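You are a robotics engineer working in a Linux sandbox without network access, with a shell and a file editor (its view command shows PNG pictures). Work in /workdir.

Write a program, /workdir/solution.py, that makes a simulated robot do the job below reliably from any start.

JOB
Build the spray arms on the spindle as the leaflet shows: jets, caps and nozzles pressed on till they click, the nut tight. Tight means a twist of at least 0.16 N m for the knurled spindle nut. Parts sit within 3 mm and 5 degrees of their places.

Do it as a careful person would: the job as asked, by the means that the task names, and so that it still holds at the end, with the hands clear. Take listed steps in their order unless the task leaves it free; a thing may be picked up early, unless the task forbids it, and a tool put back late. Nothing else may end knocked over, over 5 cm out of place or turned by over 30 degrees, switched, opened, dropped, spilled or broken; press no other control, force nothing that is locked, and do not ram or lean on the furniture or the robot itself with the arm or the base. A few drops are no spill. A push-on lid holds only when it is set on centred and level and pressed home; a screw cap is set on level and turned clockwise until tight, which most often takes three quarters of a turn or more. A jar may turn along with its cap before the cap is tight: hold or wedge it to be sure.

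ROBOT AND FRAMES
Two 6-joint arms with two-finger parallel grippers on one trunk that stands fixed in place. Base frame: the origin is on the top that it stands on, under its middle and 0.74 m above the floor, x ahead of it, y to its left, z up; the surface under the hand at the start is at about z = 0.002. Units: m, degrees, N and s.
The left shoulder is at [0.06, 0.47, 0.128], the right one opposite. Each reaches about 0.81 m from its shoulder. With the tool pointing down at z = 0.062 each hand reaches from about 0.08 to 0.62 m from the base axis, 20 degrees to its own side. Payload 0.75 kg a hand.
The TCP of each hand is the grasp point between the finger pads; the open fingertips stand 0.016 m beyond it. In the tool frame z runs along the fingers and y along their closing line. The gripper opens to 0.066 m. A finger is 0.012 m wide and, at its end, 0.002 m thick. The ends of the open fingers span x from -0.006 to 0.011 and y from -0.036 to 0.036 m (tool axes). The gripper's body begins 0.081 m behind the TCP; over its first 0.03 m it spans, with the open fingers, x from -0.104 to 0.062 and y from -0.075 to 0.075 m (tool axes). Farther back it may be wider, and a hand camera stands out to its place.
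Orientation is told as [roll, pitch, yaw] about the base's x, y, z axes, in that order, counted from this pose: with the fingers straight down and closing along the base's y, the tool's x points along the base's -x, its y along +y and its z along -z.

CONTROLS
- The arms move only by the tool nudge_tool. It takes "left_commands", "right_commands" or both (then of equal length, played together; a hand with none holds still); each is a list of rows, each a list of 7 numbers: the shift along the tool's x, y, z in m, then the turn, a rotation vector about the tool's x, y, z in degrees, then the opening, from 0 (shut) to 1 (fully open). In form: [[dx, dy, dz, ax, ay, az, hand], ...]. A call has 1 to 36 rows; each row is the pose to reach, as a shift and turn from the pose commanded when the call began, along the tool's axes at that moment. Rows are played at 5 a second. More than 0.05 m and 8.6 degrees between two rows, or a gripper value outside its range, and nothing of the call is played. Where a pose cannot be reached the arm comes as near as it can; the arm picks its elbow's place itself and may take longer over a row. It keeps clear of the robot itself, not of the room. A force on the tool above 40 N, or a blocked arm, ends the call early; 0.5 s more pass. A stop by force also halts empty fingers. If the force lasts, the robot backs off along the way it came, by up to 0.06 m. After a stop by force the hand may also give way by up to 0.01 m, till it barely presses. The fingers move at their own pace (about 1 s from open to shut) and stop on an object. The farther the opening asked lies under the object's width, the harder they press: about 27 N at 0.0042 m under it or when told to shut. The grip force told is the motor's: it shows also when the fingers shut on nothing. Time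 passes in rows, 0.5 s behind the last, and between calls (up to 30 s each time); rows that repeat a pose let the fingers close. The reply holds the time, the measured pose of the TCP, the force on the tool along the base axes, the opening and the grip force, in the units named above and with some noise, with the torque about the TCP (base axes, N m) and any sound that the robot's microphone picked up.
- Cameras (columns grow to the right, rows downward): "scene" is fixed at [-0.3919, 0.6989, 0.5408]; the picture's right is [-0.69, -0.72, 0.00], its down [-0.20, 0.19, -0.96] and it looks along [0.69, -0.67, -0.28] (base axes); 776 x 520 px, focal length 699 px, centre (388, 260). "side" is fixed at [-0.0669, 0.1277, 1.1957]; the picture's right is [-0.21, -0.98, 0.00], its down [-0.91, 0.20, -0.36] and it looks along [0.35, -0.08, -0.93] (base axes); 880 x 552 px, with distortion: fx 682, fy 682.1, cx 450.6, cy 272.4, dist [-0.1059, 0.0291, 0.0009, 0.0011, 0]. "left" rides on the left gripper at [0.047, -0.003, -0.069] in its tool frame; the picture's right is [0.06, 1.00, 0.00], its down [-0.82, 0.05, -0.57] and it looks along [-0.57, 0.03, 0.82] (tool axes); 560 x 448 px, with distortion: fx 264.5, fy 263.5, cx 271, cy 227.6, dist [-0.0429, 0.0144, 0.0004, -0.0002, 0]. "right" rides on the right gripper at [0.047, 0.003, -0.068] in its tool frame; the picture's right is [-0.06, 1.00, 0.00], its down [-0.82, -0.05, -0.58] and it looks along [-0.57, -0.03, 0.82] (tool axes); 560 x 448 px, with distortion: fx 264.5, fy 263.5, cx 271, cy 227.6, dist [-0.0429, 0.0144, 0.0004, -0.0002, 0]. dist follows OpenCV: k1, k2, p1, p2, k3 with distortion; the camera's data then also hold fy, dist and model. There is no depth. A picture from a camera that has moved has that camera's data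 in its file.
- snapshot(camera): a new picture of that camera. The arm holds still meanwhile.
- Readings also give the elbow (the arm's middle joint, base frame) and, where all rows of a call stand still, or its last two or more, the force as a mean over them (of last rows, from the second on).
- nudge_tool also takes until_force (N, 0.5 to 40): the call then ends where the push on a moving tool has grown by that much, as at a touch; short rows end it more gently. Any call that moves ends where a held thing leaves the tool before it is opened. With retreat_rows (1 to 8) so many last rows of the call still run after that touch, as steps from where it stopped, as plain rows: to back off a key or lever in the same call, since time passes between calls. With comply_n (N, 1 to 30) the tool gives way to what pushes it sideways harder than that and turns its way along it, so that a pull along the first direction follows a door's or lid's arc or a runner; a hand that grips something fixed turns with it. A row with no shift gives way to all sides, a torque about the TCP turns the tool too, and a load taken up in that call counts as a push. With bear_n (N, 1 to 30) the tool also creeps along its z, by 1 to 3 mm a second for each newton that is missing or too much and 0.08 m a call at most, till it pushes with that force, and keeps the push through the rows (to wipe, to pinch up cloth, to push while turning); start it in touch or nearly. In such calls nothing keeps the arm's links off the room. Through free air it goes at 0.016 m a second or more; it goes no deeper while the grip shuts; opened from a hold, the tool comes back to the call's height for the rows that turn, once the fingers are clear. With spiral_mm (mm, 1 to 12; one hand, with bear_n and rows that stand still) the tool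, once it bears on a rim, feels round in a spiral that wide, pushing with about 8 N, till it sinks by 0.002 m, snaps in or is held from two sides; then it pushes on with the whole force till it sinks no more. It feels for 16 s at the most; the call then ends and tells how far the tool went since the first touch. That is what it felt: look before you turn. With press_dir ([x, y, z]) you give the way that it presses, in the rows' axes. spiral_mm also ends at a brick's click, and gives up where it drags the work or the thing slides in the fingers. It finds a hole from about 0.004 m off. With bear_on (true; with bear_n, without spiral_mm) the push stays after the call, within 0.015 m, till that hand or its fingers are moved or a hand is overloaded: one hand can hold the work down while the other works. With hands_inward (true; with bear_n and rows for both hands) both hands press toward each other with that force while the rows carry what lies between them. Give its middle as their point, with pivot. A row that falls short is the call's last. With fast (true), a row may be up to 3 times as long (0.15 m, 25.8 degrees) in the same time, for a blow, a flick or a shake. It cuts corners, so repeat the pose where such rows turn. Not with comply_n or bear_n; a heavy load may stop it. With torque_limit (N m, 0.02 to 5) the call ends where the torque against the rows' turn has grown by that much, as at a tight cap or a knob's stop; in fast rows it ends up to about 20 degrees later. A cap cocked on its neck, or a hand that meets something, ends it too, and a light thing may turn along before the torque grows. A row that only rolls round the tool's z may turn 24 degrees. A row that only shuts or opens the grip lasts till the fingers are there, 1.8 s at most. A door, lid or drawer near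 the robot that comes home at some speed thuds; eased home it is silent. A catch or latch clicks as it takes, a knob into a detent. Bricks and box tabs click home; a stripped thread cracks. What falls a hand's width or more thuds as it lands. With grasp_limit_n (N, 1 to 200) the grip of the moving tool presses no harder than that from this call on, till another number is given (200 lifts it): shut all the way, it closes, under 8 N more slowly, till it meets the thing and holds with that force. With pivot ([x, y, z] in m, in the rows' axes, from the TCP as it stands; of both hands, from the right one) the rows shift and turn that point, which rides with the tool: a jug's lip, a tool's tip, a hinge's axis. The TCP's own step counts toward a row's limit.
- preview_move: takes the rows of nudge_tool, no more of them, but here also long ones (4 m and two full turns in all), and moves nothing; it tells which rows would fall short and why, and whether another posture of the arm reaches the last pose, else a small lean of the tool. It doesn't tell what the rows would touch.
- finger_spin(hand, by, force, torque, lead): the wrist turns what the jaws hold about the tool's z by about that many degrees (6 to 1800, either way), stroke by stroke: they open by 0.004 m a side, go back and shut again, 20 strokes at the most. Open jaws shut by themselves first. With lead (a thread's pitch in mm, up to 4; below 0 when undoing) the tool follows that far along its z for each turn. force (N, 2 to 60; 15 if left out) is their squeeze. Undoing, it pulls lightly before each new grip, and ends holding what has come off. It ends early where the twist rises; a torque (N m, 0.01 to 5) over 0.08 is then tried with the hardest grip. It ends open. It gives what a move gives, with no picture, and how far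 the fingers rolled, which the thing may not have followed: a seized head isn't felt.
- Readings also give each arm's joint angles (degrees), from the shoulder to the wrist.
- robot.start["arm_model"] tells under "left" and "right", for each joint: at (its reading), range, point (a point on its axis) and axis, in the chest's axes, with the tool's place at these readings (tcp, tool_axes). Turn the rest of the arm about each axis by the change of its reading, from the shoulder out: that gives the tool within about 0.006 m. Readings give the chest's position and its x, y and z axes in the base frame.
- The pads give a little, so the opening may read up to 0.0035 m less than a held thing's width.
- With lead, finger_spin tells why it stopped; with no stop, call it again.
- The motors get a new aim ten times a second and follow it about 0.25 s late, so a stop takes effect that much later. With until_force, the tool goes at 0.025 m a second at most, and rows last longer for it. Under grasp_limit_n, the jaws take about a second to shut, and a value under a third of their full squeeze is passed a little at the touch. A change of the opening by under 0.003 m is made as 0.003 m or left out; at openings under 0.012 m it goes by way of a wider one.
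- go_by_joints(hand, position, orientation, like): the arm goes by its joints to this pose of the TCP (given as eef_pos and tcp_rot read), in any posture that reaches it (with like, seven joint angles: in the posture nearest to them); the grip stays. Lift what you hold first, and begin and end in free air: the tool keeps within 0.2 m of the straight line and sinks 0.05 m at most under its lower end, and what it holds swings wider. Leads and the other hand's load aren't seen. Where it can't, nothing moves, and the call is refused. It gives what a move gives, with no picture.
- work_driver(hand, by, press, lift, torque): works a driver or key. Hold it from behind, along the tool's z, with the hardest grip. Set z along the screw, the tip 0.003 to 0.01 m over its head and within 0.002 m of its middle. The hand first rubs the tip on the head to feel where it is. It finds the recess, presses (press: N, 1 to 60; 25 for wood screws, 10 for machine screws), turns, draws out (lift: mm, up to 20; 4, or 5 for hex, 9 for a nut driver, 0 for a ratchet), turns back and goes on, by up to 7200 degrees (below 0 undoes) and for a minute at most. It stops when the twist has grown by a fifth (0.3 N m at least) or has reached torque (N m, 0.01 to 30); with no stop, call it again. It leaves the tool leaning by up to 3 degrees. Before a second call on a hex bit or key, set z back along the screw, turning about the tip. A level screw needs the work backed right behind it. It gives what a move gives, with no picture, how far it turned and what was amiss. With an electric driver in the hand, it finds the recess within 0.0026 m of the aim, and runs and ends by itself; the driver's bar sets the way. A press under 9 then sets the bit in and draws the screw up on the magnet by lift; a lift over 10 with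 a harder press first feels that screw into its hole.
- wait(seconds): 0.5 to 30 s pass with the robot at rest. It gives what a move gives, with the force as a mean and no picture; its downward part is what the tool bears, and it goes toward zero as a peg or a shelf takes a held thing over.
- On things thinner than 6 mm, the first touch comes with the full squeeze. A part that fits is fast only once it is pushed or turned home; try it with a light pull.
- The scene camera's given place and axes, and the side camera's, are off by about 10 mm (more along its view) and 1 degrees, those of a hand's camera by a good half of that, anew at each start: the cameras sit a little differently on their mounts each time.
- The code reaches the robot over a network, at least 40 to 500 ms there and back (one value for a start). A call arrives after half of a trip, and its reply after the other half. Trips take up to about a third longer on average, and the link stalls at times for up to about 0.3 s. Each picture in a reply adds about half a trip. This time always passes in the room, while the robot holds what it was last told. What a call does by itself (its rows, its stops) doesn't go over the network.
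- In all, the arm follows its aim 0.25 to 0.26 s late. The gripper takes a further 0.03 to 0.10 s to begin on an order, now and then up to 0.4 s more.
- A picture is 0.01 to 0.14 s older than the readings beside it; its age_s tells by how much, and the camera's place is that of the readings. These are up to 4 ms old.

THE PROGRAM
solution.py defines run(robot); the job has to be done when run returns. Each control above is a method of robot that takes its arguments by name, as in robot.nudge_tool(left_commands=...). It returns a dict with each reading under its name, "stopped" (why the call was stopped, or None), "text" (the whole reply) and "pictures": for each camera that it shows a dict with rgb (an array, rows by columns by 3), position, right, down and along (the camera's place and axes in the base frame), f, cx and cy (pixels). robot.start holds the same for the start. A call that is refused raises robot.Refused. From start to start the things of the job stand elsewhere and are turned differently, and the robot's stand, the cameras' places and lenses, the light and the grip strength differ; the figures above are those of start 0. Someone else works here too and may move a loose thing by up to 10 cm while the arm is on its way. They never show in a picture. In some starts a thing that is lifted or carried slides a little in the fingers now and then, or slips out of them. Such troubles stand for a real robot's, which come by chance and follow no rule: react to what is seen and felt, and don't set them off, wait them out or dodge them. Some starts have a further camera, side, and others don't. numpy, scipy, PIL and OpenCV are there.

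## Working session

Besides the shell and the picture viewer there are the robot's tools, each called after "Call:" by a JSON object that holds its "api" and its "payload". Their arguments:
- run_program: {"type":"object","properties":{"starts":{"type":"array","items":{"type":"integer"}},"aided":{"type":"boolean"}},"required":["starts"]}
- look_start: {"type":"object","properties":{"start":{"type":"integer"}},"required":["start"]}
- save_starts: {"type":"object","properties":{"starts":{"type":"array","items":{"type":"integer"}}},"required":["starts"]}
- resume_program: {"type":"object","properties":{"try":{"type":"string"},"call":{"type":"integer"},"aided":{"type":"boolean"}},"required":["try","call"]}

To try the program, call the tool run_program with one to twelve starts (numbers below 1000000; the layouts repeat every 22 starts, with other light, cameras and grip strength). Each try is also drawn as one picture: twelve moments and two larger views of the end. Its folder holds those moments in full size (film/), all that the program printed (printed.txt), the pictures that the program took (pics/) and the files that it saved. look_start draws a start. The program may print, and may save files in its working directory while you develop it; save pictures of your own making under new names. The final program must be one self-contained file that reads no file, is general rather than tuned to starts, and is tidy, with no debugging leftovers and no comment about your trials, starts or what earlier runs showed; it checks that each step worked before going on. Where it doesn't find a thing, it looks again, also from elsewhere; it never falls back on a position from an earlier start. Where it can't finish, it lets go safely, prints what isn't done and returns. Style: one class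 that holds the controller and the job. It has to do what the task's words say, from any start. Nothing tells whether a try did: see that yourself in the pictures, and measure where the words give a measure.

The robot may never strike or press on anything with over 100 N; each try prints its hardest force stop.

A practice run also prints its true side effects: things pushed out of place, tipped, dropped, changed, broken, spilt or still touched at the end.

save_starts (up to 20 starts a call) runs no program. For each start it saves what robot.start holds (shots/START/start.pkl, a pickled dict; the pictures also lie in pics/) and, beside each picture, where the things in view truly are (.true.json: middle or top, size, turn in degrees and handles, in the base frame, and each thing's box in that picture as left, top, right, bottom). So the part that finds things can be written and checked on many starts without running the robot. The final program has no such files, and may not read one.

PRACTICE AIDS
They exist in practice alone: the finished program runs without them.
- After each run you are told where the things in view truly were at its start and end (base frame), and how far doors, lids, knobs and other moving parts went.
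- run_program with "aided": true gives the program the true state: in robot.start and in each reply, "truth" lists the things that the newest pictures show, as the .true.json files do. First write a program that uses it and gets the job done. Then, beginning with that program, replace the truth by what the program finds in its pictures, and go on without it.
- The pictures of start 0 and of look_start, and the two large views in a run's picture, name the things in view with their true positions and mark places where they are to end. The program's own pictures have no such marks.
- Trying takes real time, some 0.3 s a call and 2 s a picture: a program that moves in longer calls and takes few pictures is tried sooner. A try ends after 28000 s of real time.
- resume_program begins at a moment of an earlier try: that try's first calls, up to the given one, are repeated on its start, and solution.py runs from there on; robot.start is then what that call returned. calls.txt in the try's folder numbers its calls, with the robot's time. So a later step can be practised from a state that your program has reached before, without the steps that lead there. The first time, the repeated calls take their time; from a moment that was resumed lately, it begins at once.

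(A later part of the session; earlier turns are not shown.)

Call:
{"api": "run_program", "payload": {"starts": [66,67,68,69,70,71,72,73,74,75]}}

```text
start 66: the program ran to its end; ended at 1758 s after 1156 calls; force stops 0; side effects: none; picture: runs/035_start66/film.png
truly, at the start (base frame, m): bearing ring middle [0.211, -0.231, 0.007], turned -126.0 degrees; wash arm middle [0.475, -0.066, 0.015], turned -91.0 degrees; spacer sleeve middle [0.293, -0.477, 0.013], turned -52.0 degrees; bearing ring middle [0.238, -0.326, 0.008], turned 7.0 degrees; rinse arm middle [0.475, -0.368, 0.017], turned -92.0 degrees; thrust washer middle [0.236, -0.405, 0.007], turned 174.0 degrees; drive jet middle [0.211, -0.075, 0.009], turned 97.0 degrees; wash jet middle [0.394, -0.095, 0.011], turned 148.0 degrees; wash jet middle [0.303, -0.006, 0.011], turned -33.0 degrees; wash jet middle [0.419, -0.028, 0.011], turned 136.0 degrees; wash jet middle [0.421, -0.24, 0.011], turned 100.0 degrees; drive jet middle [0.357, 0.043, 0.011], turned 156.0 degrees; flushing cap middle [0.422, -0.303, 0.01], turned -104.0 degrees; flushing cap middle [0.281, -0.062, 0.01], turned -111.0 degrees; rinse nozzle middle [0.249, -0.512, 0.011], turned -17.0 degrees; rinse nozzle middle [0.163, -0.159, 0.009], turned 106.0 degrees
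truly, at the end (base frame, m): bearing ring middle [0.342, -0.23, 0.048], turned -118.0 degrees; wash arm middle [0.342, -0.23, 0.067], turned -91.0 degrees; spacer sleeve middle [0.342, -0.23, 0.091], turned -52.0 degrees; bearing ring middle [0.342, -0.23, 0.108], turned -7.0 degrees; rinse arm middle [0.342, -0.23, 0.129], turned 179.0 degrees; thrust washer middle [0.342, -0.23, 0.148], turned 177.0 degrees; drive jet middle [0.341, -0.342, 0.081], turned 97.0 degrees; wash jet middle [0.343, -0.15, 0.081], turned -123.0 degrees; wash jet middle [0.343, -0.182, 0.081], turned -106.0 degrees; wash jet middle [0.341, -0.31, 0.081], turned -134.0 degrees; wash jet middle [0.342, -0.278, 0.081], turned 159.0 degrees; drive jet middle [0.343, -0.118, 0.081], turned 109.0 degrees; flushing cap middle [0.341, -0.376, 0.08], turned -106.0 degrees; flushing cap middle [0.344, -0.084, 0.08], turned -112.0 degrees; rinse nozzle middle [0.287, -0.23, 0.137], turned 72.0 degrees; rinse nozzle middle [0.242, -0.229, 0.137], turned -163.0 degrees
Trouble: the wash jet is no longer where it was
Trouble: the wash jet has slipped out of the fingers
Trouble: the wash jet has slipped out of the fingers
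Trouble: the rinse arm has slipped out of the fingers
Trouble: the rinse nozzle has slipped out of the fingers
The spray arms are built.

start 67: the program ran to its end; ended at 1894 s after 1423 calls; force stops 0; side effects: none; picture: runs/035_start67/film.png
truly, at the start (base frame, m): bearing ring middle [0.397, -0.41, 0.008], turned 86.0 degrees; wash arm middle [0.477, -0.085, 0.015], turned -92.0 degrees; spacer sleeve middle [0.246, -0.282, 0.013], turned -122.0 degrees; bearing ring middle [0.282, -0.079, 0.008], turned 144.0 degrees; rinse arm middle [0.493, -0.382, 0.017], turned -88.0 degrees; thrust washer middle [0.41, -0.154, 0.007], turned 167.0 degrees; drive jet middle [0.348, 0.074, 0.011], turned -144.0 degrees; wash jet middle [0.436, -0.361, 0.011], turned 95.0 degrees; wash jet middle [0.152, -0.023, 0.009], turned -154.0 degrees; wash jet middle [0.172, -0.074, 0.009], turned 131.0 degrees; wash jet middle [0.372, 0.009, 0.011], turned 54.0 degrees; drive jet middle [0.216, -0.027, 0.009], turned -68.0 degrees; flushing cap middle [0.29, 0.015, 0.01], turned -127.0 degrees; flushing cap middle [0.283, -0.147, 0.01], turned -49.0 degrees; rinse nozzle middle [0.177, -0.223, 0.009], turned 62.0 degrees; rinse nozzle middle [0.279, -0.366, 0.011], turned -127.0 degrees
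truly, at the end (base frame, m): bearing ring middle [0.342, -0.23, 0.108], turned 80.0 degrees; wash arm middle [0.342, -0.23, 0.067], turned -89.0 degrees; spacer sleeve middle [0.342, -0.23, 0.091], turned -120.0 degrees; bearing ring middle [0.342, -0.23, 0.048], turned 137.0 degrees; rinse arm middle [0.342, -0.23, 0.129], turned 1.0 degrees; thrust washer middle [0.406, -0.474, 0.007], turned 167.0 degrees; drive jet middle [0.345, -0.342, 0.081], turned 177.0 degrees; wash jet middle [0.343, -0.278, 0.081], turned -162.0 degrees; wash jet middle [0.34, -0.15, 0.081], turned -64.0 degrees; wash jet middle [0.341, -0.182, 0.081], turned 42.0 degrees; wash jet middle [0.344, -0.31, 0.081], turned 126.0 degrees; drive jet middle [0.34, -0.118, 0.081], turned -66.0 degrees; flushing cap middle [0.346, -0.376, 0.08], turned -125.0 degrees; flushing cap middle [0.339, -0.084, 0.08], turned -47.0 degrees; rinse nozzle middle [0.442, -0.229, 0.136], turned 156.0 degrees; rinse nozzle middle [0.398, -0.229, 0.138], turned -27.0 degrees
Trouble: the bearing ring is no longer where it was
Trouble: the rinse nozzle has shifted in the fingers
Trouble: the rinse nozzle has shifted in the fingers
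Trouble: the rinse nozzle has slipped out of the fingers
Trouble: the stand is not to be seen
Trouble: the rinse nozzle is out of reach
Trouble: no rinse nozzle is to be seen
Not done: press a rinse nozzle onto the rinse arm; put a thrust washer on the spindle; screw the nut tight; line up the wash arm; line up the rinse arm

start 68: the program ran to its end; ended at 2269 s after 1681 calls; force stops 0; side effects: none; picture: runs/035_start68/film.png
truly, at the start (base frame, m): bearing ring middle [0.352, -0.414, 0.008], turned -130.0 degrees; wash arm middle [0.465, -0.033, 0.015], turned -89.0 degrees; spacer sleeve middle [0.173, -0.117, 0.011], turned 92.0 degrees; bearing ring middle [0.147, -0.202, 0.006], turned -17.0 degrees; rinse arm middle [0.485, -0.381, 0.017], turned -90.0 degrees; thrust washer middle [0.284, -0.365, 0.007], turned 36.0 degrees; drive jet middle [0.237, -0.175, 0.011], turned -153.0 degrees; wash jet middle [0.235, -0.098, 0.011], turned -47.0 degrees; wash jet middle [0.306, 0.006, 0.011], turned -134.0 degrees; wash jet middle [0.274, -0.133, 0.011], turned -97.0 degrees; wash jet middle [0.057, -0.089, 0.009], turned 54.0 degrees; drive jet middle [0.303, 0.057, 0.011], turned 10.0 degrees; flushing cap middle [0.214, -0.226, 0.008], turned 157.0 degrees; flushing cap middle [0.244, 0.045, 0.01], turned -89.0 degrees; rinse nozzle middle [0.304, -0.516, 0.011], turned 114.0 degrees; rinse nozzle middle [0.217, -0.288, 0.009], turned -22.0 degrees
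truly, at the end (base frame, m): bearing ring middle [0.342, -0.23, 0.048], turned -93.0 degrees; wash arm middle [0.342, -0.23, 0.067], turned -92.0 degrees; spacer sleeve middle [0.342, -0.23, 0.091], turned 93.0 degrees; bearing ring middle [0.342, -0.23, 0.108], turned -17.0 degrees; rinse arm middle [0.342, -0.23, 0.129], turned 1.0 degrees; thrust washer middle [0.342, -0.23, 0.148], turned 37.0 degrees; drive jet middle [0.339, -0.342, 0.081], turned -137.0 degrees; wash jet middle [0.34, -0.31, 0.081], turned 41.0 degrees; wash jet middle [0.343, -0.182, 0.081], turned 135.0 degrees; wash jet middle [0.341, -0.278, 0.081], turned -8.0 degrees; wash jet middle [0.344, -0.15, 0.081], turned 52.0 degrees; drive jet middle [0.345, -0.118, 0.081], turned 10.0 degrees; flushing cap middle [0.346, -0.084, 0.08], turned -28.0 degrees; flushing cap middle [0.338, -0.376, 0.08], turned -91.0 degrees; rinse nozzle middle [0.398, -0.229, 0.138], turned -159.0 degrees; rinse nozzle middle [0.442, -0.228, 0.137], turned 97.0 degrees
Trouble: the bearing ring has slipped out of the fingers
Trouble: the wash arm has slipped out of the fingers
Trouble: the flushing cap has slipped out of the fingers
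Trouble: the flushing cap is no longer where it was
Trouble: the flushing cap will not sit straight in the fingers
Trouble: the flushing cap will not sit straight in the fingers
Trouble: the flushing cap will not sit straight in the fingers
Trouble: the flushing cap will not sit straight in the fingers
Trouble: the rinse nozzle has slipped out of the fingers
The spray arms are built.

start 69: the program ran to its end; ended at 1913 s after 1401 calls; force stops 0; side effects: none; picture: runs/035_start69/film.png
truly, at the start (base frame, m): bearing ring middle [0.251, -0.091, 0.008], turned -68.0 degrees; wash arm middle [0.485, -0.062, 0.015], turned -90.0 degrees; spacer sleeve middle [0.221, -0.3, 0.013], turned -148.0 degrees; bearing ring middle [0.275, -0.513, 0.008], turned -12.0 degrees; rinse arm middle [0.484, -0.358, 0.017], turned -91.0 degrees; thrust washer middle [0.37, -0.383, 0.007], turned -107.0 degrees; drive jet middle [0.175, -0.193, 0.009], turned -67.0 degrees; wash jet middle [0.251, -0.018, 0.011], turned -3.0 degrees; wash jet middle [0.171, -0.067, 0.009], turned 170.0 degrees; wash jet middle [0.217, -0.031, 0.01], turned -93.0 degrees; wash jet middle [0.393, -0.086, 0.011], turned 59.0 degrees; drive jet middle [0.22, -0.25, 0.01], turned -15.0 degrees; flushing cap middle [0.39, 0.008, 0.01], turned 25.0 degrees; flushing cap middle [0.264, -0.203, 0.01], turned 80.0 degrees; rinse nozzle middle [0.147, -0.303, 0.009], turned 23.0 degrees; rinse nozzle middle [0.425, -0.122, 0.011], turned -20.0 degrees
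truly, at the end (base frame, m): bearing ring middle [0.342, -0.23, 0.048], turned -64.0 degrees; wash arm middle [0.342, -0.23, 0.067], turned -89.0 degrees; spacer sleeve middle [0.221, -0.3, 0.013], turned -148.0 degrees; bearing ring middle [0.275, -0.513, 0.008], turned -12.0 degrees; rinse arm middle [0.484, -0.358, 0.017], turned -91.0 degrees; thrust washer middle [0.405, -0.427, 0.007], turned -87.0 degrees; drive jet middle [0.341, -0.118, 0.081], turned -67.0 degrees; wash jet middle [0.251, -0.018, 0.011], turned -3.0 degrees; wash jet middle [0.171, -0.067, 0.009], turned 170.0 degrees; wash jet middle [0.217, -0.031, 0.01], turned -93.0 degrees; wash jet middle [0.425, -0.332, 0.011], turned 58.0 degrees; drive jet middle [0.35, -0.029, 0.01], turned 147.0 degrees; flushing cap middle [0.343, -0.376, 0.08], turned 24.0 degrees; flushing cap middle [0.341, -0.084, 0.081], turned 71.0 degrees; rinse nozzle middle [0.147, -0.303, 0.009], turned 23.0 degrees; rinse nozzle middle [0.425, -0.122, 0.011], turned -20.0 degrees
Trouble: the drive jet has slipped out of the fingers
Trouble: the stand is not to be seen
Trouble: the drive jet is out of reach
Trouble: the stand is not to be seen
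Trouble: the drive jet is out of reach
Trouble: no drive jet is to be seen
Not done: press a drive jet onto the wash arm; press a wash jet onto the wash arm; press a wash jet onto the wash arm; press a wash jet onto the wash arm; press a wash jet onto the wash arm; put a spacer sleeve on the spindle; put a bearing ring on the spindle; put a rinse arm on the spindle; press a rinse nozzle onto the rinse arm; press a rinse nozzle onto the rinse arm; press a rinse nozzle onto the rinse arm; press a rinse nozzle onto the rinse arm; put a thrust washer on the spindle; screw the nut tight; line up the wash arm; line up the rinse arm

start 70: the program ran to its end; ended at 789 s after 509 calls; force stops 0; side effects: none; picture: runs/035_start70/film.png
truly, at the start (base frame, m): bearing ring middle [0.126, -0.287, 0.006], turned 23.0 degrees; wash arm middle [0.467, -0.063, 0.015], turned -91.0 degrees; spacer sleeve middle [0.256, -0.318, 0.013], turned -124.0 degrees; bearing ring middle [0.149, -0.231, 0.006], turned -170.0 degrees; rinse arm middle [0.471, -0.423, 0.017], turned -82.0 degrees; thrust washer middle [0.354, -0.505, 0.007], turned -124.0 degrees; drive jet middle [0.347, -0.02, 0.011], turned 126.0 degrees; wash jet middle [0.413, -0.245, 0.011], turned -58.0 degrees; wash jet middle [0.216, -0.13, 0.009], turned 117.0 degrees; wash jet middle [0.277, -0.392, 0.011], turned 73.0 degrees; wash jet middle [0.228, -0.018, 0.011], turned -116.0 degrees; drive jet middle [0.384, -0.335, 0.011], turned -146.0 degrees; flushing cap middle [0.183, 0.074, 0.008], turned 85.0 degrees; flushing cap middle [0.412, -0.008, 0.01], turned 11.0 degrees; rinse nozzle middle [0.298, -0.102, 0.011], turned 14.0 degrees; rinse nozzle middle [0.359, -0.405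, 0.011], turned 60.0 degrees
truly, at the end (base frame, m): bearing ring middle [0.342, -0.23, 0.048], turned 18.0 degrees; wash arm middle [0.342, -0.23, 0.067], turned -89.0 degrees; spacer sleeve middle [0.256, -0.318, 0.013], turned -124.0 degrees; bearing ring middle [0.149, -0.231, 0.006], turned -170.0 degrees; rinse arm middle [0.471, -0.423, 0.017], turned -82.0 degrees; thrust washer middle [0.354, -0.505, 0.007], turned -124.0 degrees; drive jet middle [0.347, -0.02, 0.011], turned 126.0 degrees; wash jet middle [0.258, -0.118, 0.011], turned -48.0 degrees; wash jet middle [0.216, -0.13, 0.009], turned 117.0 degrees; wash jet middle [0.277, -0.392, 0.011], turned 73.0 degrees; wash jet middle [0.228, -0.018, 0.011], turned -116.0 degrees; drive jet middle [0.377, -0.491, 0.01], turned 123.0 degrees; flushing cap middle [0.34, -0.084, 0.08], turned 84.0 degrees; flushing cap middle [0.344, -0.376, 0.08], turned 32.0 degrees; rinse nozzle middle [0.258, -0.076, 0.011], turned 16.0 degrees; rinse nozzle middle [0.282, -0.438, 0.011], turned 100.0 degrees
Trouble: the wash arm has slipped out of the fingers
Trouble: the hand does not get to its place
Trouble: the drive jet has slipped out of the fingers
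Trouble: the hand met something
Trouble: the hand met something
Trouble: the hand met something
Trouble: the hand met something
Trouble: the hand met something
Trouble: the hand met something
Trouble: the hand met something
Not done: press a drive jet onto the wash arm; press a drive jet onto the wash arm; press a wash jet onto the wash arm; press a wash jet onto the wash arm; press a wash jet onto the wash arm; press a wash jet onto the wash arm; put a spacer sleeve on the spindle; put a bearing ring on the spindle; put a rinse arm on the spindle; press a rinse nozzle onto the rinse arm; press a rinse nozzle onto the rinse arm; press a rinse nozzle onto the rinse arm; press a rinse nozzle onto the rinse arm; put a thrust washer on the spindle; screw the nut tight; line up the wash arm; line up the rinse arm

start 71: the program ran to its end; ended at 717 s after 523 calls; force stops 1, the hardest at 53 N; side effects: none; picture: runs/035_start71/film.png
truly, at the start (base frame, m): bearing ring middle [0.412, -0.058, 0.008], turned -174.0 degrees; wash arm middle [0.485, -0.062, 0.015], turned -90.0 degrees; spacer sleeve middle [0.312, -0.408, 0.013], turned -166.0 degrees; bearing ring middle [0.195, -0.177, 0.006], turned -116.0 degrees; rinse arm middle [0.482, -0.393, 0.017], turned -89.0 degrees; thrust washer middle [0.171, -0.3, 0.005], turned 18.0 degrees; drive jet middle [0.357, -0.069, 0.011], turned 16.0 degrees; wash jet middle [0.245, -0.292, 0.011], turned 70.0 degrees; wash jet middle [0.306, 0.029, 0.011], turned 93.0 degrees; wash jet middle [0.124, -0.025, 0.009], turned -122.0 degrees; wash jet middle [0.373, -0.006, 0.011], turned -141.0 degrees; drive jet middle [0.409, 0.033, 0.011], turned -176.0 degrees; flushing cap middle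 [0.255, -0.183, 0.01], turned 104.0 degrees; flushing cap middle [0.254, -0.368, 0.01], turned -158.0 degrees; rinse nozzle middle [0.202, -0.355, 0.009], turned 94.0 degrees; rinse nozzle middle [0.383, -0.119, 0.011], turned -93.0 degrees
truly, at the end (base frame, m): bearing ring middle [0.384, -0.055, 0.008], turned 177.0 degrees; wash arm middle [0.423, -0.079, 0.015], turned -89.0 degrees; spacer sleeve middle [0.409, -0.423, 0.013], turned 175.0 degrees; bearing ring middle [0.342, -0.23, 0.048], turned -107.0 degrees; rinse arm middle [0.482, -0.393, 0.017], turned -89.0 degrees; thrust washer middle [0.171, -0.3, 0.005], turned 18.0 degrees; drive jet middle [0.276, -0.132, 0.011], turned -44.0 degrees; wash jet middle [0.245, -0.292, 0.011], turned 70.0 degrees; wash jet middle [0.306, 0.029, 0.011], turned 93.0 degrees; wash jet middle [0.124, -0.025, 0.009], turned -122.0 degrees; wash jet middle [0.373, -0.006, 0.011], turned -141.0 degrees; drive jet middle [0.371, 0.03, 0.011], turned -178.0 degrees; flushing cap middle [0.255, -0.183, 0.01], turned 104.0 degrees; flushing cap middle [0.254, -0.368, 0.01], turned -158.0 degrees; rinse nozzle middle [0.202, -0.355, 0.009], turned 94.0 degrees; rinse nozzle middle [0.252, -0.087, 0.011], turned -93.0 degrees
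Trouble: the hand met something
Trouble: the wash arm has slipped out of the fingers
Trouble: no wash arm is to be seen
Not done: put a wash arm on the spindle; press a flushing cap onto the wash arm; press a flushing cap onto the wash arm; press a drive jet onto the wash arm; press a drive jet onto the wash arm; press a wash jet onto the wash arm; press a wash jet onto the wash arm; press a wash jet onto the wash arm; press a wash jet onto the wash arm; put a spacer sleeve on the spindle; put a bearing ring on the spindle; put a rinse arm on the spindle; press a rinse nozzle onto the rinse arm; press a rinse nozzle onto the rinse arm; press a rinse nozzle onto the rinse arm; press a rinse nozzle onto the rinse arm; put a thrust washer on the spindle; screw the nut tight; line up the wash arm; line up the rinse arm

start 72: the program ran to its end; ended at 5804 s after 3685 calls; force stops 0; side effects: none; picture: runs/035_start72/film.png
truly, at the start (base frame, m): bearing ring middle [0.154, -0.002, 0.006], turned -114.0 degrees; wash arm middle [0.48, -0.034, 0.015], turned -88.0 degrees; spacer sleeve middle [0.332, -0.013, 0.013], turned -138.0 degrees; bearing ring middle [0.223, -0.094, 0.008], turned 131.0 degrees; rinse arm middle [0.467, -0.365, 0.017], turned -100.0 degrees; thrust washer middle [0.218, -0.392, 0.006], turned -7.0 degrees; drive jet middle [0.287, -0.018, 0.011], turned -103.0 degrees; wash jet middle [0.184, -0.215, 0.009], turned 144.0 degrees; wash jet middle [0.397, -0.089, 0.011], turned -113.0 degrees; wash jet middle [0.388, -0.138, 0.011], turned -136.0 degrees; wash jet middle [0.22, -0.183, 0.01], turned -174.0 degrees; drive jet middle [0.384, -0.028, 0.011], turned -70.0 degrees; flushing cap middle [0.286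, -0.104, 0.01], turned 45.0 degrees; flushing cap middle [0.273, -0.319, 0.01], turned -52.0 degrees; rinse nozzle middle [0.343, -0.444, 0.011], turned -72.0 degrees; rinse nozzle middle [0.215, -0.499, 0.009], turned -92.0 degrees
truly, at the end (base frame, m): bearing ring middle [0.342, -0.23, 0.048], turned -114.0 degrees; wash arm middle [0.342, -0.23, 0.067], turned -90.0 degrees; spacer sleeve middle [0.332, -0.013, 0.013], turned -138.0 degrees; bearing ring middle [0.223, -0.094, 0.008], turned 131.0 degrees; rinse arm middle [0.467, -0.365, 0.017], turned -100.0 degrees; thrust washer middle [0.218, -0.392, 0.006], turned -7.0 degrees; drive jet middle [0.343, -0.342, 0.081], turned -105.0 degrees; wash jet middle [0.343, -0.31, 0.081], turned -126.0 degrees; wash jet middle [0.342, -0.182, 0.081], turned -35.0 degrees; wash jet middle [0.428, -0.478, 0.01], turned 25.0 degrees; wash jet middle [0.342, -0.15, 0.081], turned -85.0 degrees; drive jet middle [0.341, -0.118, 0.081], turned 107.0 degrees; flushing cap middle [0.341, -0.084, 0.08], turned 58.0 degrees; flushing cap middle [0.343, -0.376, 0.08], turned -53.0 degrees; rinse nozzle middle [0.343, -0.444, 0.011], turned -72.0 degrees; rinse nozzle middle [0.215, -0.499, 0.009], turned -92.0 degrees
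Trouble: the wash arm has slipped out of the fingers
Trouble: the flushing cap has slipped out of the fingers
Trouble: the flushing cap will not sit straight in the fingers
Trouble: the flushing cap will not sit straight in the fingers
Trouble: the flushing cap will not sit straight in the fingers
Trouble: the flushing cap will not sit straight in the fingers
Trouble: the flushing cap will not sit straight in the fingers
Trouble: the drive jet has slipped out of the fingers
Trouble: the wash jet has slipped out of the fingers
Trouble: the stand is not to be seen
Trouble: the wash jet is out of reach
Trouble: the stand is not to be seen
Trouble: the wash jet is out of reach
Trouble: no wash jet is to be seen
Not done: press a wash jet onto the wash arm; put a spacer sleeve on the spindle; put a bearing ring on the spindle; put a rinse arm on the spindle; press a rinse nozzle onto the rinse arm; press a rinse nozzle onto the rinse arm; press a rinse nozzle onto the rinse arm; press a rinse nozzle onto the rinse arm; put a thrust washer on the spindle; screw the nut tight; line up the wash arm; line up the rinse arm

start 73: the program ran to its end; ended at 1921 s after 1307 calls; force stops 0; side effects: none; picture: runs/035_start73/film.png
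truly, at the start (base frame, m): bearing ring middle [0.162, -0.082, 0.006], turned -81.0 degrees; wash arm middle [0.485, -0.062, 0.015], turned -90.0 degrees; spacer sleeve middle [0.217, -0.04, 0.012], turned 171.0 degrees; bearing ring middle [0.42, -0.196, 0.008], turned -16.0 degrees; rinse arm middle [0.485, -0.38, 0.017], turned -90.0 degrees; thrust washer middle [0.326, -0.449, 0.007], turned 35.0 degrees; drive jet middle [0.379, 0.101, 0.011], turned -18.0 degrees; wash jet middle [0.098, -0.062, 0.009], turned -106.0 degrees; wash jet middle [0.408, -0.125, 0.011], turned 87.0 degrees; wash jet middle [0.41, -0.344, 0.011], turned 46.0 degrees; wash jet middle [0.386, -0.054, 0.011], turned -129.0 degrees; drive jet middle [0.228, -0.246, 0.011], turned 106.0 degrees; flushing cap middle [0.269, -0.336, 0.01], turned -32.0 degrees; flushing cap middle [0.219, -0.164, 0.01], turned 59.0 degrees; rinse nozzle middle [0.32, -0.498, 0.011], turned -60.0 degrees; rinse nozzle middle [0.397, -0.534, 0.011], turned -127.0 degrees
truly, at the end (base frame, m): bearing ring middle [0.342, -0.23, 0.108], turned -77.0 degrees; wash arm middle [0.342, -0.23, 0.067], turned -90.0 degrees; spacer sleeve middle [0.342, -0.23, 0.091], turned 145.0 degrees; bearing ring middle [0.342, -0.23, 0.048], turned -6.0 degrees; rinse arm middle [0.342, -0.23, 0.129], turned -178.0 degrees; thrust washer middle [0.342, -0.23, 0.148], turned -3.0 degrees; drive jet middle [0.342, -0.342, 0.081], turned -75.0 degrees; wash jet middle [0.342, -0.31, 0.081], turned -16.0 degrees; wash jet middle [0.342, -0.182, 0.081], turned -163.0 degrees; wash jet middle [0.342, -0.278, 0.081], turned 166.0 degrees; wash jet middle [0.342, -0.15, 0.081], turned -34.0 degrees; drive jet middle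 [0.342, -0.118, 0.081], turned 171.0 degrees; flushing cap middle [0.343, -0.376, 0.08], turned -32.0 degrees; flushing cap middle [0.342, -0.084, 0.08], turned 59.0 degrees; rinse nozzle middle [0.397, -0.229, 0.137], turned 22.0 degrees; rinse nozzle middle [0.287, -0.232, 0.138], turned -30.0 degrees
Trouble: the bearing ring has slipped out of the fingers
Trouble: the drive jet has slipped out of the fingers
Trouble: the spacer sleeve has slipped out of the fingers
Trouble: the rinse nozzle jams on its stub
Trouble: the rinse nozzle is no longer where it was
Trouble: the rinse nozzle has slipped out of the fingers
The spray arms are built.

start 74: the program ran to its end; ended at 2369 s after 1511 calls; force stops 0; side effects: none; picture: runs/035_start74/film.png
truly, at the start (base frame, m): bearing ring middle [0.184, -0.074, 0.006], turned -79.0 degrees; wash arm middle [0.479, -0.079, 0.015], turned -91.0 degrees; spacer sleeve middle [0.233, -0.077, 0.013], turned -101.0 degrees; bearing ring middle [0.124, -0.34, 0.006], turned -125.0 degrees; rinse arm middle [0.489, -0.38, 0.017], turned -93.0 degrees; thrust washer middle [0.326, -0.448, 0.007], turned 112.0 degrees; drive jet middle [0.401, -0.349, 0.011], turned -126.0 degrees; wash jet middle [0.211, -0.139, 0.009], turned 153.0 degrees; wash jet middle [0.427, -0.244, 0.011], turned -58.0 degrees; wash jet middle [0.209, -0.315, 0.009], turned -53.0 degrees; wash jet middle [0.193, -0.22, 0.009], turned -168.0 degrees; drive jet middle [0.24, -0.19, 0.011], turned 55.0 degrees; flushing cap middle [0.313, 0.069, 0.01], turned 88.0 degrees; flushing cap middle [0.109, -0.083, 0.008], turned 66.0 degrees; rinse nozzle middle [0.44, -0.438, 0.011], turned 81.0 degrees; rinse nozzle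 middle [0.252, -0.366, 0.011], turned -125.0 degrees
truly, at the end (base frame, m): bearing ring middle [0.342, -0.23, 0.048], turned -60.0 degrees; wash arm middle [0.342, -0.23, 0.067], turned -90.0 degrees; spacer sleeve middle [0.233, -0.077, 0.013], turned -101.0 degrees; bearing ring middle [0.124, -0.34, 0.006], turned -125.0 degrees; rinse arm middle [0.489, -0.38, 0.017], turned -93.0 degrees; thrust washer middle [0.326, -0.448, 0.007], turned 112.0 degrees; drive jet middle [0.401, -0.349, 0.011], turned -126.0 degrees; wash jet middle [0.211, -0.139, 0.009], turned 153.0 degrees; wash jet middle [0.397, -0.243, 0.011], turned -17.0 degrees; wash jet middle [0.209, -0.315, 0.009], turned -53.0 degrees; wash jet middle [0.193, -0.22, 0.009], turned -168.0 degrees; drive jet middle [0.24, -0.19, 0.011], turned 55.0 degrees; flushing cap middle [0.343, -0.084, 0.08], turned 28.0 degrees; flushing cap middle [0.102, -0.007, 0.011], turned 4.0 degrees; rinse nozzle middle [0.44, -0.438, 0.011], turned 81.0 degrees; rinse nozzle middle [0.252, -0.366, 0.011], turned -125.0 degrees
Trouble: the wash arm has slipped out of the fingers
Trouble: the flushing cap has slipped out of the fingers
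Trouble: the stand is not to be seen
Trouble: the flushing cap is out of reach
Trouble: the stand is not to be seen
Trouble: the flushing cap is out of reach
Trouble: no flushing cap is to be seen
Not done: press a flushing cap onto the wash arm; press a drive jet onto the wash arm; press a drive jet onto the wash arm; press a wash jet onto the wash arm; press a wash jet onto the wash arm; press a wash jet onto the wash arm; press a wash jet onto the wash arm; put a spacer sleeve on the spindle; put a bearing ring on the spindle; put a rinse arm on the spindle; press a rinse nozzle onto the rinse arm; press a rinse nozzle onto the rinse arm; press a rinse nozzle onto the rinse arm; press a rinse nozzle onto the rinse arm; put a thrust washer on the spindle; screw the nut tight; line up the wash arm; line up the rinse arm

start 75: the program ran to its end; ended at 606 s after 434 calls; force stops 0; side effects: none; picture: runs/035_start75/film.png
truly, at the start (base frame, m): bearing ring middle [0.258, -0.136, 0.008], turned -35.0 degrees; wash arm middle [0.485, -0.062, 0.015], turned -90.0 degrees; spacer sleeve middle [0.252, -0.191, 0.013], turned -126.0 degrees; bearing ring middle [0.238, -0.505, 0.008], turned -160.0 degrees; rinse arm middle [0.485, -0.38, 0.017], turned -90.0 degrees; thrust washer middle [0.436, -0.279, 0.007], turned 77.0 degrees; drive jet middle [0.237, -0.402, 0.011], turned 114.0 degrees; wash jet middle [0.109, -0.254, 0.009], turned 1.0 degrees; wash jet middle [0.307, 0.075, 0.011], turned 155.0 degrees; wash jet middle [0.368, -0.454, 0.011], turned -122.0 degrees; wash jet middle [0.334, 0.036, 0.011], turned -81.0 degrees; drive jet middle [0.277, 0.021, 0.011], turned 151.0 degrees; flushing cap middle [0.426, -0.144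, 0.01], turned 88.0 degrees; flushing cap middle [0.305, -0.058, 0.01], turned 50.0 degrees; rinse nozzle middle [0.234, -0.456, 0.011], turned 118.0 degrees; rinse nozzle middle [0.212, -0.306, 0.009], turned 166.0 degrees
truly, at the end (base frame, m): bearing ring middle [0.342, -0.23, 0.048], turned -33.0 degrees; wash arm middle [0.513, -0.075, 0.023], turned -88.0 degrees; spacer sleeve middle [0.252, -0.191, 0.013], turned -126.0 degrees; bearing ring middle [0.238, -0.505, 0.008], turned -160.0 degrees; rinse arm middle [0.485, -0.38, 0.017], turned -90.0 degrees; thrust washer middle [0.416, -0.416, 0.007], turned 75.0 degrees; drive jet middle [0.237, -0.402, 0.011], turned 114.0 degrees; wash jet middle [0.109, -0.254, 0.009], turned 1.0 degrees; wash jet middle [0.307, 0.075, 0.011], turned 155.0 degrees; wash jet middle [0.368, -0.454, 0.011], turned -122.0 degrees; wash jet middle [0.334, 0.036, 0.011], turned -81.0 degrees; drive jet middle [0.277, 0.021, 0.011], turned 151.0 degrees; flushing cap middle [0.426, -0.144, 0.01], turned 88.0 degrees; flushing cap middle [0.265, -0.081, 0.01], turned 61.0 degrees; rinse nozzle middle [0.234, -0.456, 0.011], turned 118.0 degrees; rinse nozzle middle [0.212, -0.306, 0.009], turned 166.0 degrees
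Trouble: the wash arm has slipped out of the fingers
Trouble: no wash arm is to be seen
Not done: put a wash arm on the spindle; press a flushing cap onto the wash arm; press a flushing cap onto the wash arm; press a drive jet onto the wash arm; press a drive jet onto the wash arm; press a wash jet onto the wash arm; press a wash jet onto the wash arm; press a wash jet onto the wash arm; press a wash jet onto the wash arm; put a spacer sleeve on the spindle; put a bearing ring on the spindle; put a rinse arm on the spindle; press a rinse nozzle onto the rinse arm; press a rinse nozzle onto the rinse arm; press a rinse nozzle onto the rinse arm; press a rinse nozzle onto the rinse arm; put a thrust washer on the spindle; screw the nut tight; line up the wash arm; line up the rinse arm
```

```bash
cd /workdir; cp old/solution_035_plain.py solution.py; for s in 67 69 70 71; do echo "=== $s"; awk '/DROP/{f=1} f' runs/035_start$s/debug.txt | grep -v "settle\|sink\|bear \|wiggle\|miss \|  track\|  stub\|  held\|on stub" | cut -c1-150 | head -48; done
```

```text
=== 67
938 DROP rinse nozzle (401.3 -330.9 76.5 yaw -168.9 tilt 0.8)
940 TROUBLE the rinse nozzle has slipped out of the fingers
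964   sighting rinse nozzle 0.75 (404.9 -274.8 7.1 yaw 83.2 tilt 88.0) True 1
964 found rinse nozzle 0.75 (404.9 -274.8 7.1 yaw 83.2 tilt 88.0)
1164 TROUBLE the stand is not to be seen
1165 TROUBLE the rinse nozzle is out of reach
1189   sighting rinse nozzle 0.71 (404.7 -274.9 6.9 yaw 83.3 tilt 87.5) True 3
1267   sighting rinse nozzle 0.74 (404.5 -274.6 7.2 yaw 85.0 tilt 87.6) True 3
1267   sighting rinse nozzle 0.50 (422.3 166.9 6.1 yaw -30.6 tilt 91.6) True 2
1345   sighting rinse nozzle 0.72 (404.5 -274.3 7.4 yaw 84.3 tilt 91.1) True 3
1345   sighting rinse nozzle 0.65 (411.1 177.8 6.1 yaw 130.4 tilt 96.2) True 2
1345   sighting rinse nozzle 0.35 (427.3 198.7 7.4 yaw 155.6 tilt 86.3) True 2
1423   sighting rinse nozzle 0.67 (404.8 -274.7 6.9 yaw 83.9 tilt 88.3) True 3
1423   sighting rinse nozzle 0.49 (411.1 177.5 5.8 yaw 137.3 tilt 101.1) True 2
1423   sighting rinse nozzle 0.46 (423.6 168.5 6.4 yaw -7.9 tilt 94.3) True 2
1423 TROUBLE no rinse nozzle is to be seen
=== 69
322 DROP drive jet (259.2 -125.2 77.7 yaw 0.2 tilt 0.8)
324 TROUBLE the drive jet has slipped out of the fingers
348   sighting drive jet 0.90 (172.6 -191.7 -0.9 yaw -0.0 tilt 0.8) False 0
348   sighting drive jet 0.79 (352.5 -18.5 8.6 yaw 60.2 tilt 94.8) True 1
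348 found drive jet 0.79 (352.5 -18.5 8.6 yaw 60.2 tilt 94.8)
548 TROUBLE the stand is not to be seen
549 TROUBLE the drive jet is out of reach
573   sighting drive jet 0.67 (173.5 -191.8 0.1 yaw -0.0 tilt 1.1) False 0
573   sighting drive jet 0.67 (352.3 -18.7 8.4 yaw 59.5 tilt 93.2) True 3
651   sighting drive jet 0.82 (352.2 -18.7 8.6 yaw 60.1 tilt 94.1) True 3
651 found drive jet 0.82 (352.2 -18.7 8.6 yaw 60.1 tilt 94.1)
651   sighting drive jet 0.80 (172.2 -191.7 -0.8 yaw -0.0 tilt 1.0) False 0
851 TROUBLE the stand is not to be seen
852 TROUBLE the drive jet is out of reach
876   sighting drive jet 0.69 (173.5 -191.5 0.1 yaw -0.0 tilt 1.1) False 0
876   sighting drive jet 0.62 (352.4 -18.5 8.4 yaw 59.2 tilt 93.4) True 5
954   sighting drive jet 0.81 (172.0 -191.6 -0.5 yaw -0.0 tilt 1.3) False 0
954   sighting drive jet 0.80 (352.1 -18.8 8.6 yaw 60.5 tilt 94.0) True 5
1032   sighting drive jet 0.84 (352.3 -19.2 8.6 yaw 57.7 tilt 92.8) True 5
1032   sighting drive jet 0.75 (172.3 -191.9 -0.5 yaw 0.0 tilt 0.4) False 0
1110   sighting drive jet 0.78 (352.9 -18.6 8.3 yaw 57.6 tilt 98.9) True 5
1110   sighting drive jet 0.77 (172.3 -191.9 -0.9 yaw 0.0 tilt 0.4) False 0
1110 pick drive jet (172.5 -191.6 -1.2 yaw -0.0 tilt 0.9) 0.00 0.00 32.80
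1114   seen 0.91 (173.1 -191.5 -1.8 yaw 0.0 tilt 0.3)
1117   seen 0.86 (173.2 -191.4 -2.2 yaw 0.0 tilt 0.3)
1120   seen 0.94 (173.2 -191.1 -1.4 yaw 0.0 tilt 0.2)
1120   at grip [0.22 -0.35 -1.25]
1123   gripped 0.83 [4.36 0.76 19.12] [0.07 0.09 -57.30] [-0.22 0.06 -0.04]
1126 press drive jet -112.00 180.00
1167   sighting drive jet 0.63 (351.7 -18.9 8.4 yaw 64.6 tilt 90.6) True 5
1245   sighting drive jet 0.78 (352.1 -18.7 8.6 yaw 60.7 tilt 94.2) True 5
1323   sighting drive jet 0.82 (352.6 -18.9 8.4 yaw 58.3 tilt 93.2) True 5
1401   sighting drive jet 0.80 (352.5 -18.3 8.5 yaw 58.9 tilt 97.7) True 5
1401 TROUBLE no drive jet is to be seen
=== 70
240 DROP wash arm (455.9 -74.7 121.7 yaw 178.6 tilt 0.3)
242 TROUBLE the wash arm has slipped out of the fingers
266   sighting wash arm 0.80 (456.1 -72.3 0.4 yaw -1.2 tilt 0.4) True 0
266 found wash arm 0.80 (456.1 -72.3 0.4 yaw -1.2 tilt 0.4)
266 pick wash arm (456.1 -72.3 0.4 yaw -1.2 tilt 0.4) -91.21 0.00 59.60
269   seen 0.81 (456.9 -72.7 0.4 yaw -1.3 tilt 0.2)
273   seen 0.75 (456.6 -72.6 0.6 yaw -1.3 tilt 0.1)
276   seen 0.70 (456.9 -72.7 0.8 yaw -1.3 tilt 0.1)
276   at grip [-0.64 -0.44 -2.95]
279   gripped 0.72 [4.87 0.43 18.63] [-0.12 -0.34 -57.29] [0.08 -0.27 0.09]
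290   down [-0.84 0.03 -0.74] [1.30 1.00 4.90]
291   down [0.05 -0.60 -0.46] [1.40 0.60 3.30]
292   down [-0.05 -0.80 -1.41] [2.20 0.90 4.10]
296   on spindle 0.85 [0.39 -0.24 0.29] 0.30
296 pick flushing cap (411.5 -7.7 -0.1 yaw 0.0 tilt 1.1) 0.00 0.00 37.80
299   seen 0.90 (411.8 -7.8 0.3 yaw -0.0 tilt 0.1)
304   seen 0.91 (411.8 -7.9 0.7 yaw -0.0 tilt 0.1)
317 TROUBLE the hand does not get to its place
320 pick flushing cap (411.7 -7.9 0.9 yaw -0.0 tilt 0.1) -20.00 0.00 37.80
323   seen 0.86 (412.0 -7.9 0.4 yaw 0.0 tilt 0.5)
326   seen 0.87 (412.1 -7.7 -0.2 yaw -0.0 tilt 0.6)
329   seen 0.93 (412.2 -8.0 -0.8 yaw -0.0 tilt 0.9)
329   at grip [0.30 0.52 1.78]
332   gripped 0.87 [4.02 0.25 22.25] [-0.66 0.02 -57.29] [0.17 -0.45 0.07]
335 press flushing cap -146.00 0.00
356 pick flushing cap (182.4 74.3 -1.0 yaw 0.0 tilt 1.2) 0.00 0.00 37.80
359   seen 0.91 (182.8 74.5 -1.8 yaw 0.0 tilt 0.2)
363   seen 0.89 (182.9 74.5 -2.2 yaw -0.0 tilt 0.4)
368   seen 0.85 (182.9 74.5 -2.4 yaw -0.0 tilt 0.8)
368   at grip [-0.81 -1.55 -2.42]
371   gripped 0.69 [3.15 0.39 17.04] [-0.04 -0.03 -57.30] [0.13 -0.31 0.06]
374 press flushing cap 146.00 0.00
398 pick drive jet (410.6 -492.0 0.3 yaw 0.2 tilt 0.2) 0.00 0.00 32.80
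401   seen 0.96 (410.9 -492.1 0.7 yaw 0.2 tilt 0.3)
404   seen 0.89 (410.4 -492.2 1.2 yaw 0.2 tilt 0.3)
407   seen 0.94 (410.3 -492.4 1.2 yaw 0.2 tilt 0.5)
407   at grip [-0.07 -0.21 -0.61]
410   gripped 0.96 [4.31 0.34 19.84] [0.15 0.03 -57.30] [0.16 -0.36 0.26]
413 press drive jet -112.00 0.00
414 DROP drive jet (404.2 -474.1 117.6 yaw -0.0 tilt 1.0)
416 TROUBLE the drive jet has slipped out of the fingers
440   sighting drive jet 0.82 (422.0 -274.2 8.6 yaw 81.0 tilt 91.9) True 1
440 found drive jet 0.82 (422.0 -274.2 8.6 yaw 81.0 tilt 91.9)
440 pick drive jet (422.0 -274.2 8.6 yaw 81.0 tilt 91.9) 80.95 15.00 32.80
443   seen 0.98 (421.5 -274.7 8.9 yaw 80.8 tilt 90.5)
446   seen 0.97 (421.4 -274.8 8.7 yaw 80.6 tilt 90.6)
449   seen 0.96 (421.4 -274.7 8.4 yaw 80.6 tilt 90.9)
449   at grip [-0.87 0.41 -0.02]
=== 71
263 DROP wash arm (458.6 -66.1 164.0 yaw -179.1 tilt 0.6)
265 TROUBLE the wash arm has slipped out of the fingers
523 TROUBLE no wash arm is to be seen
```

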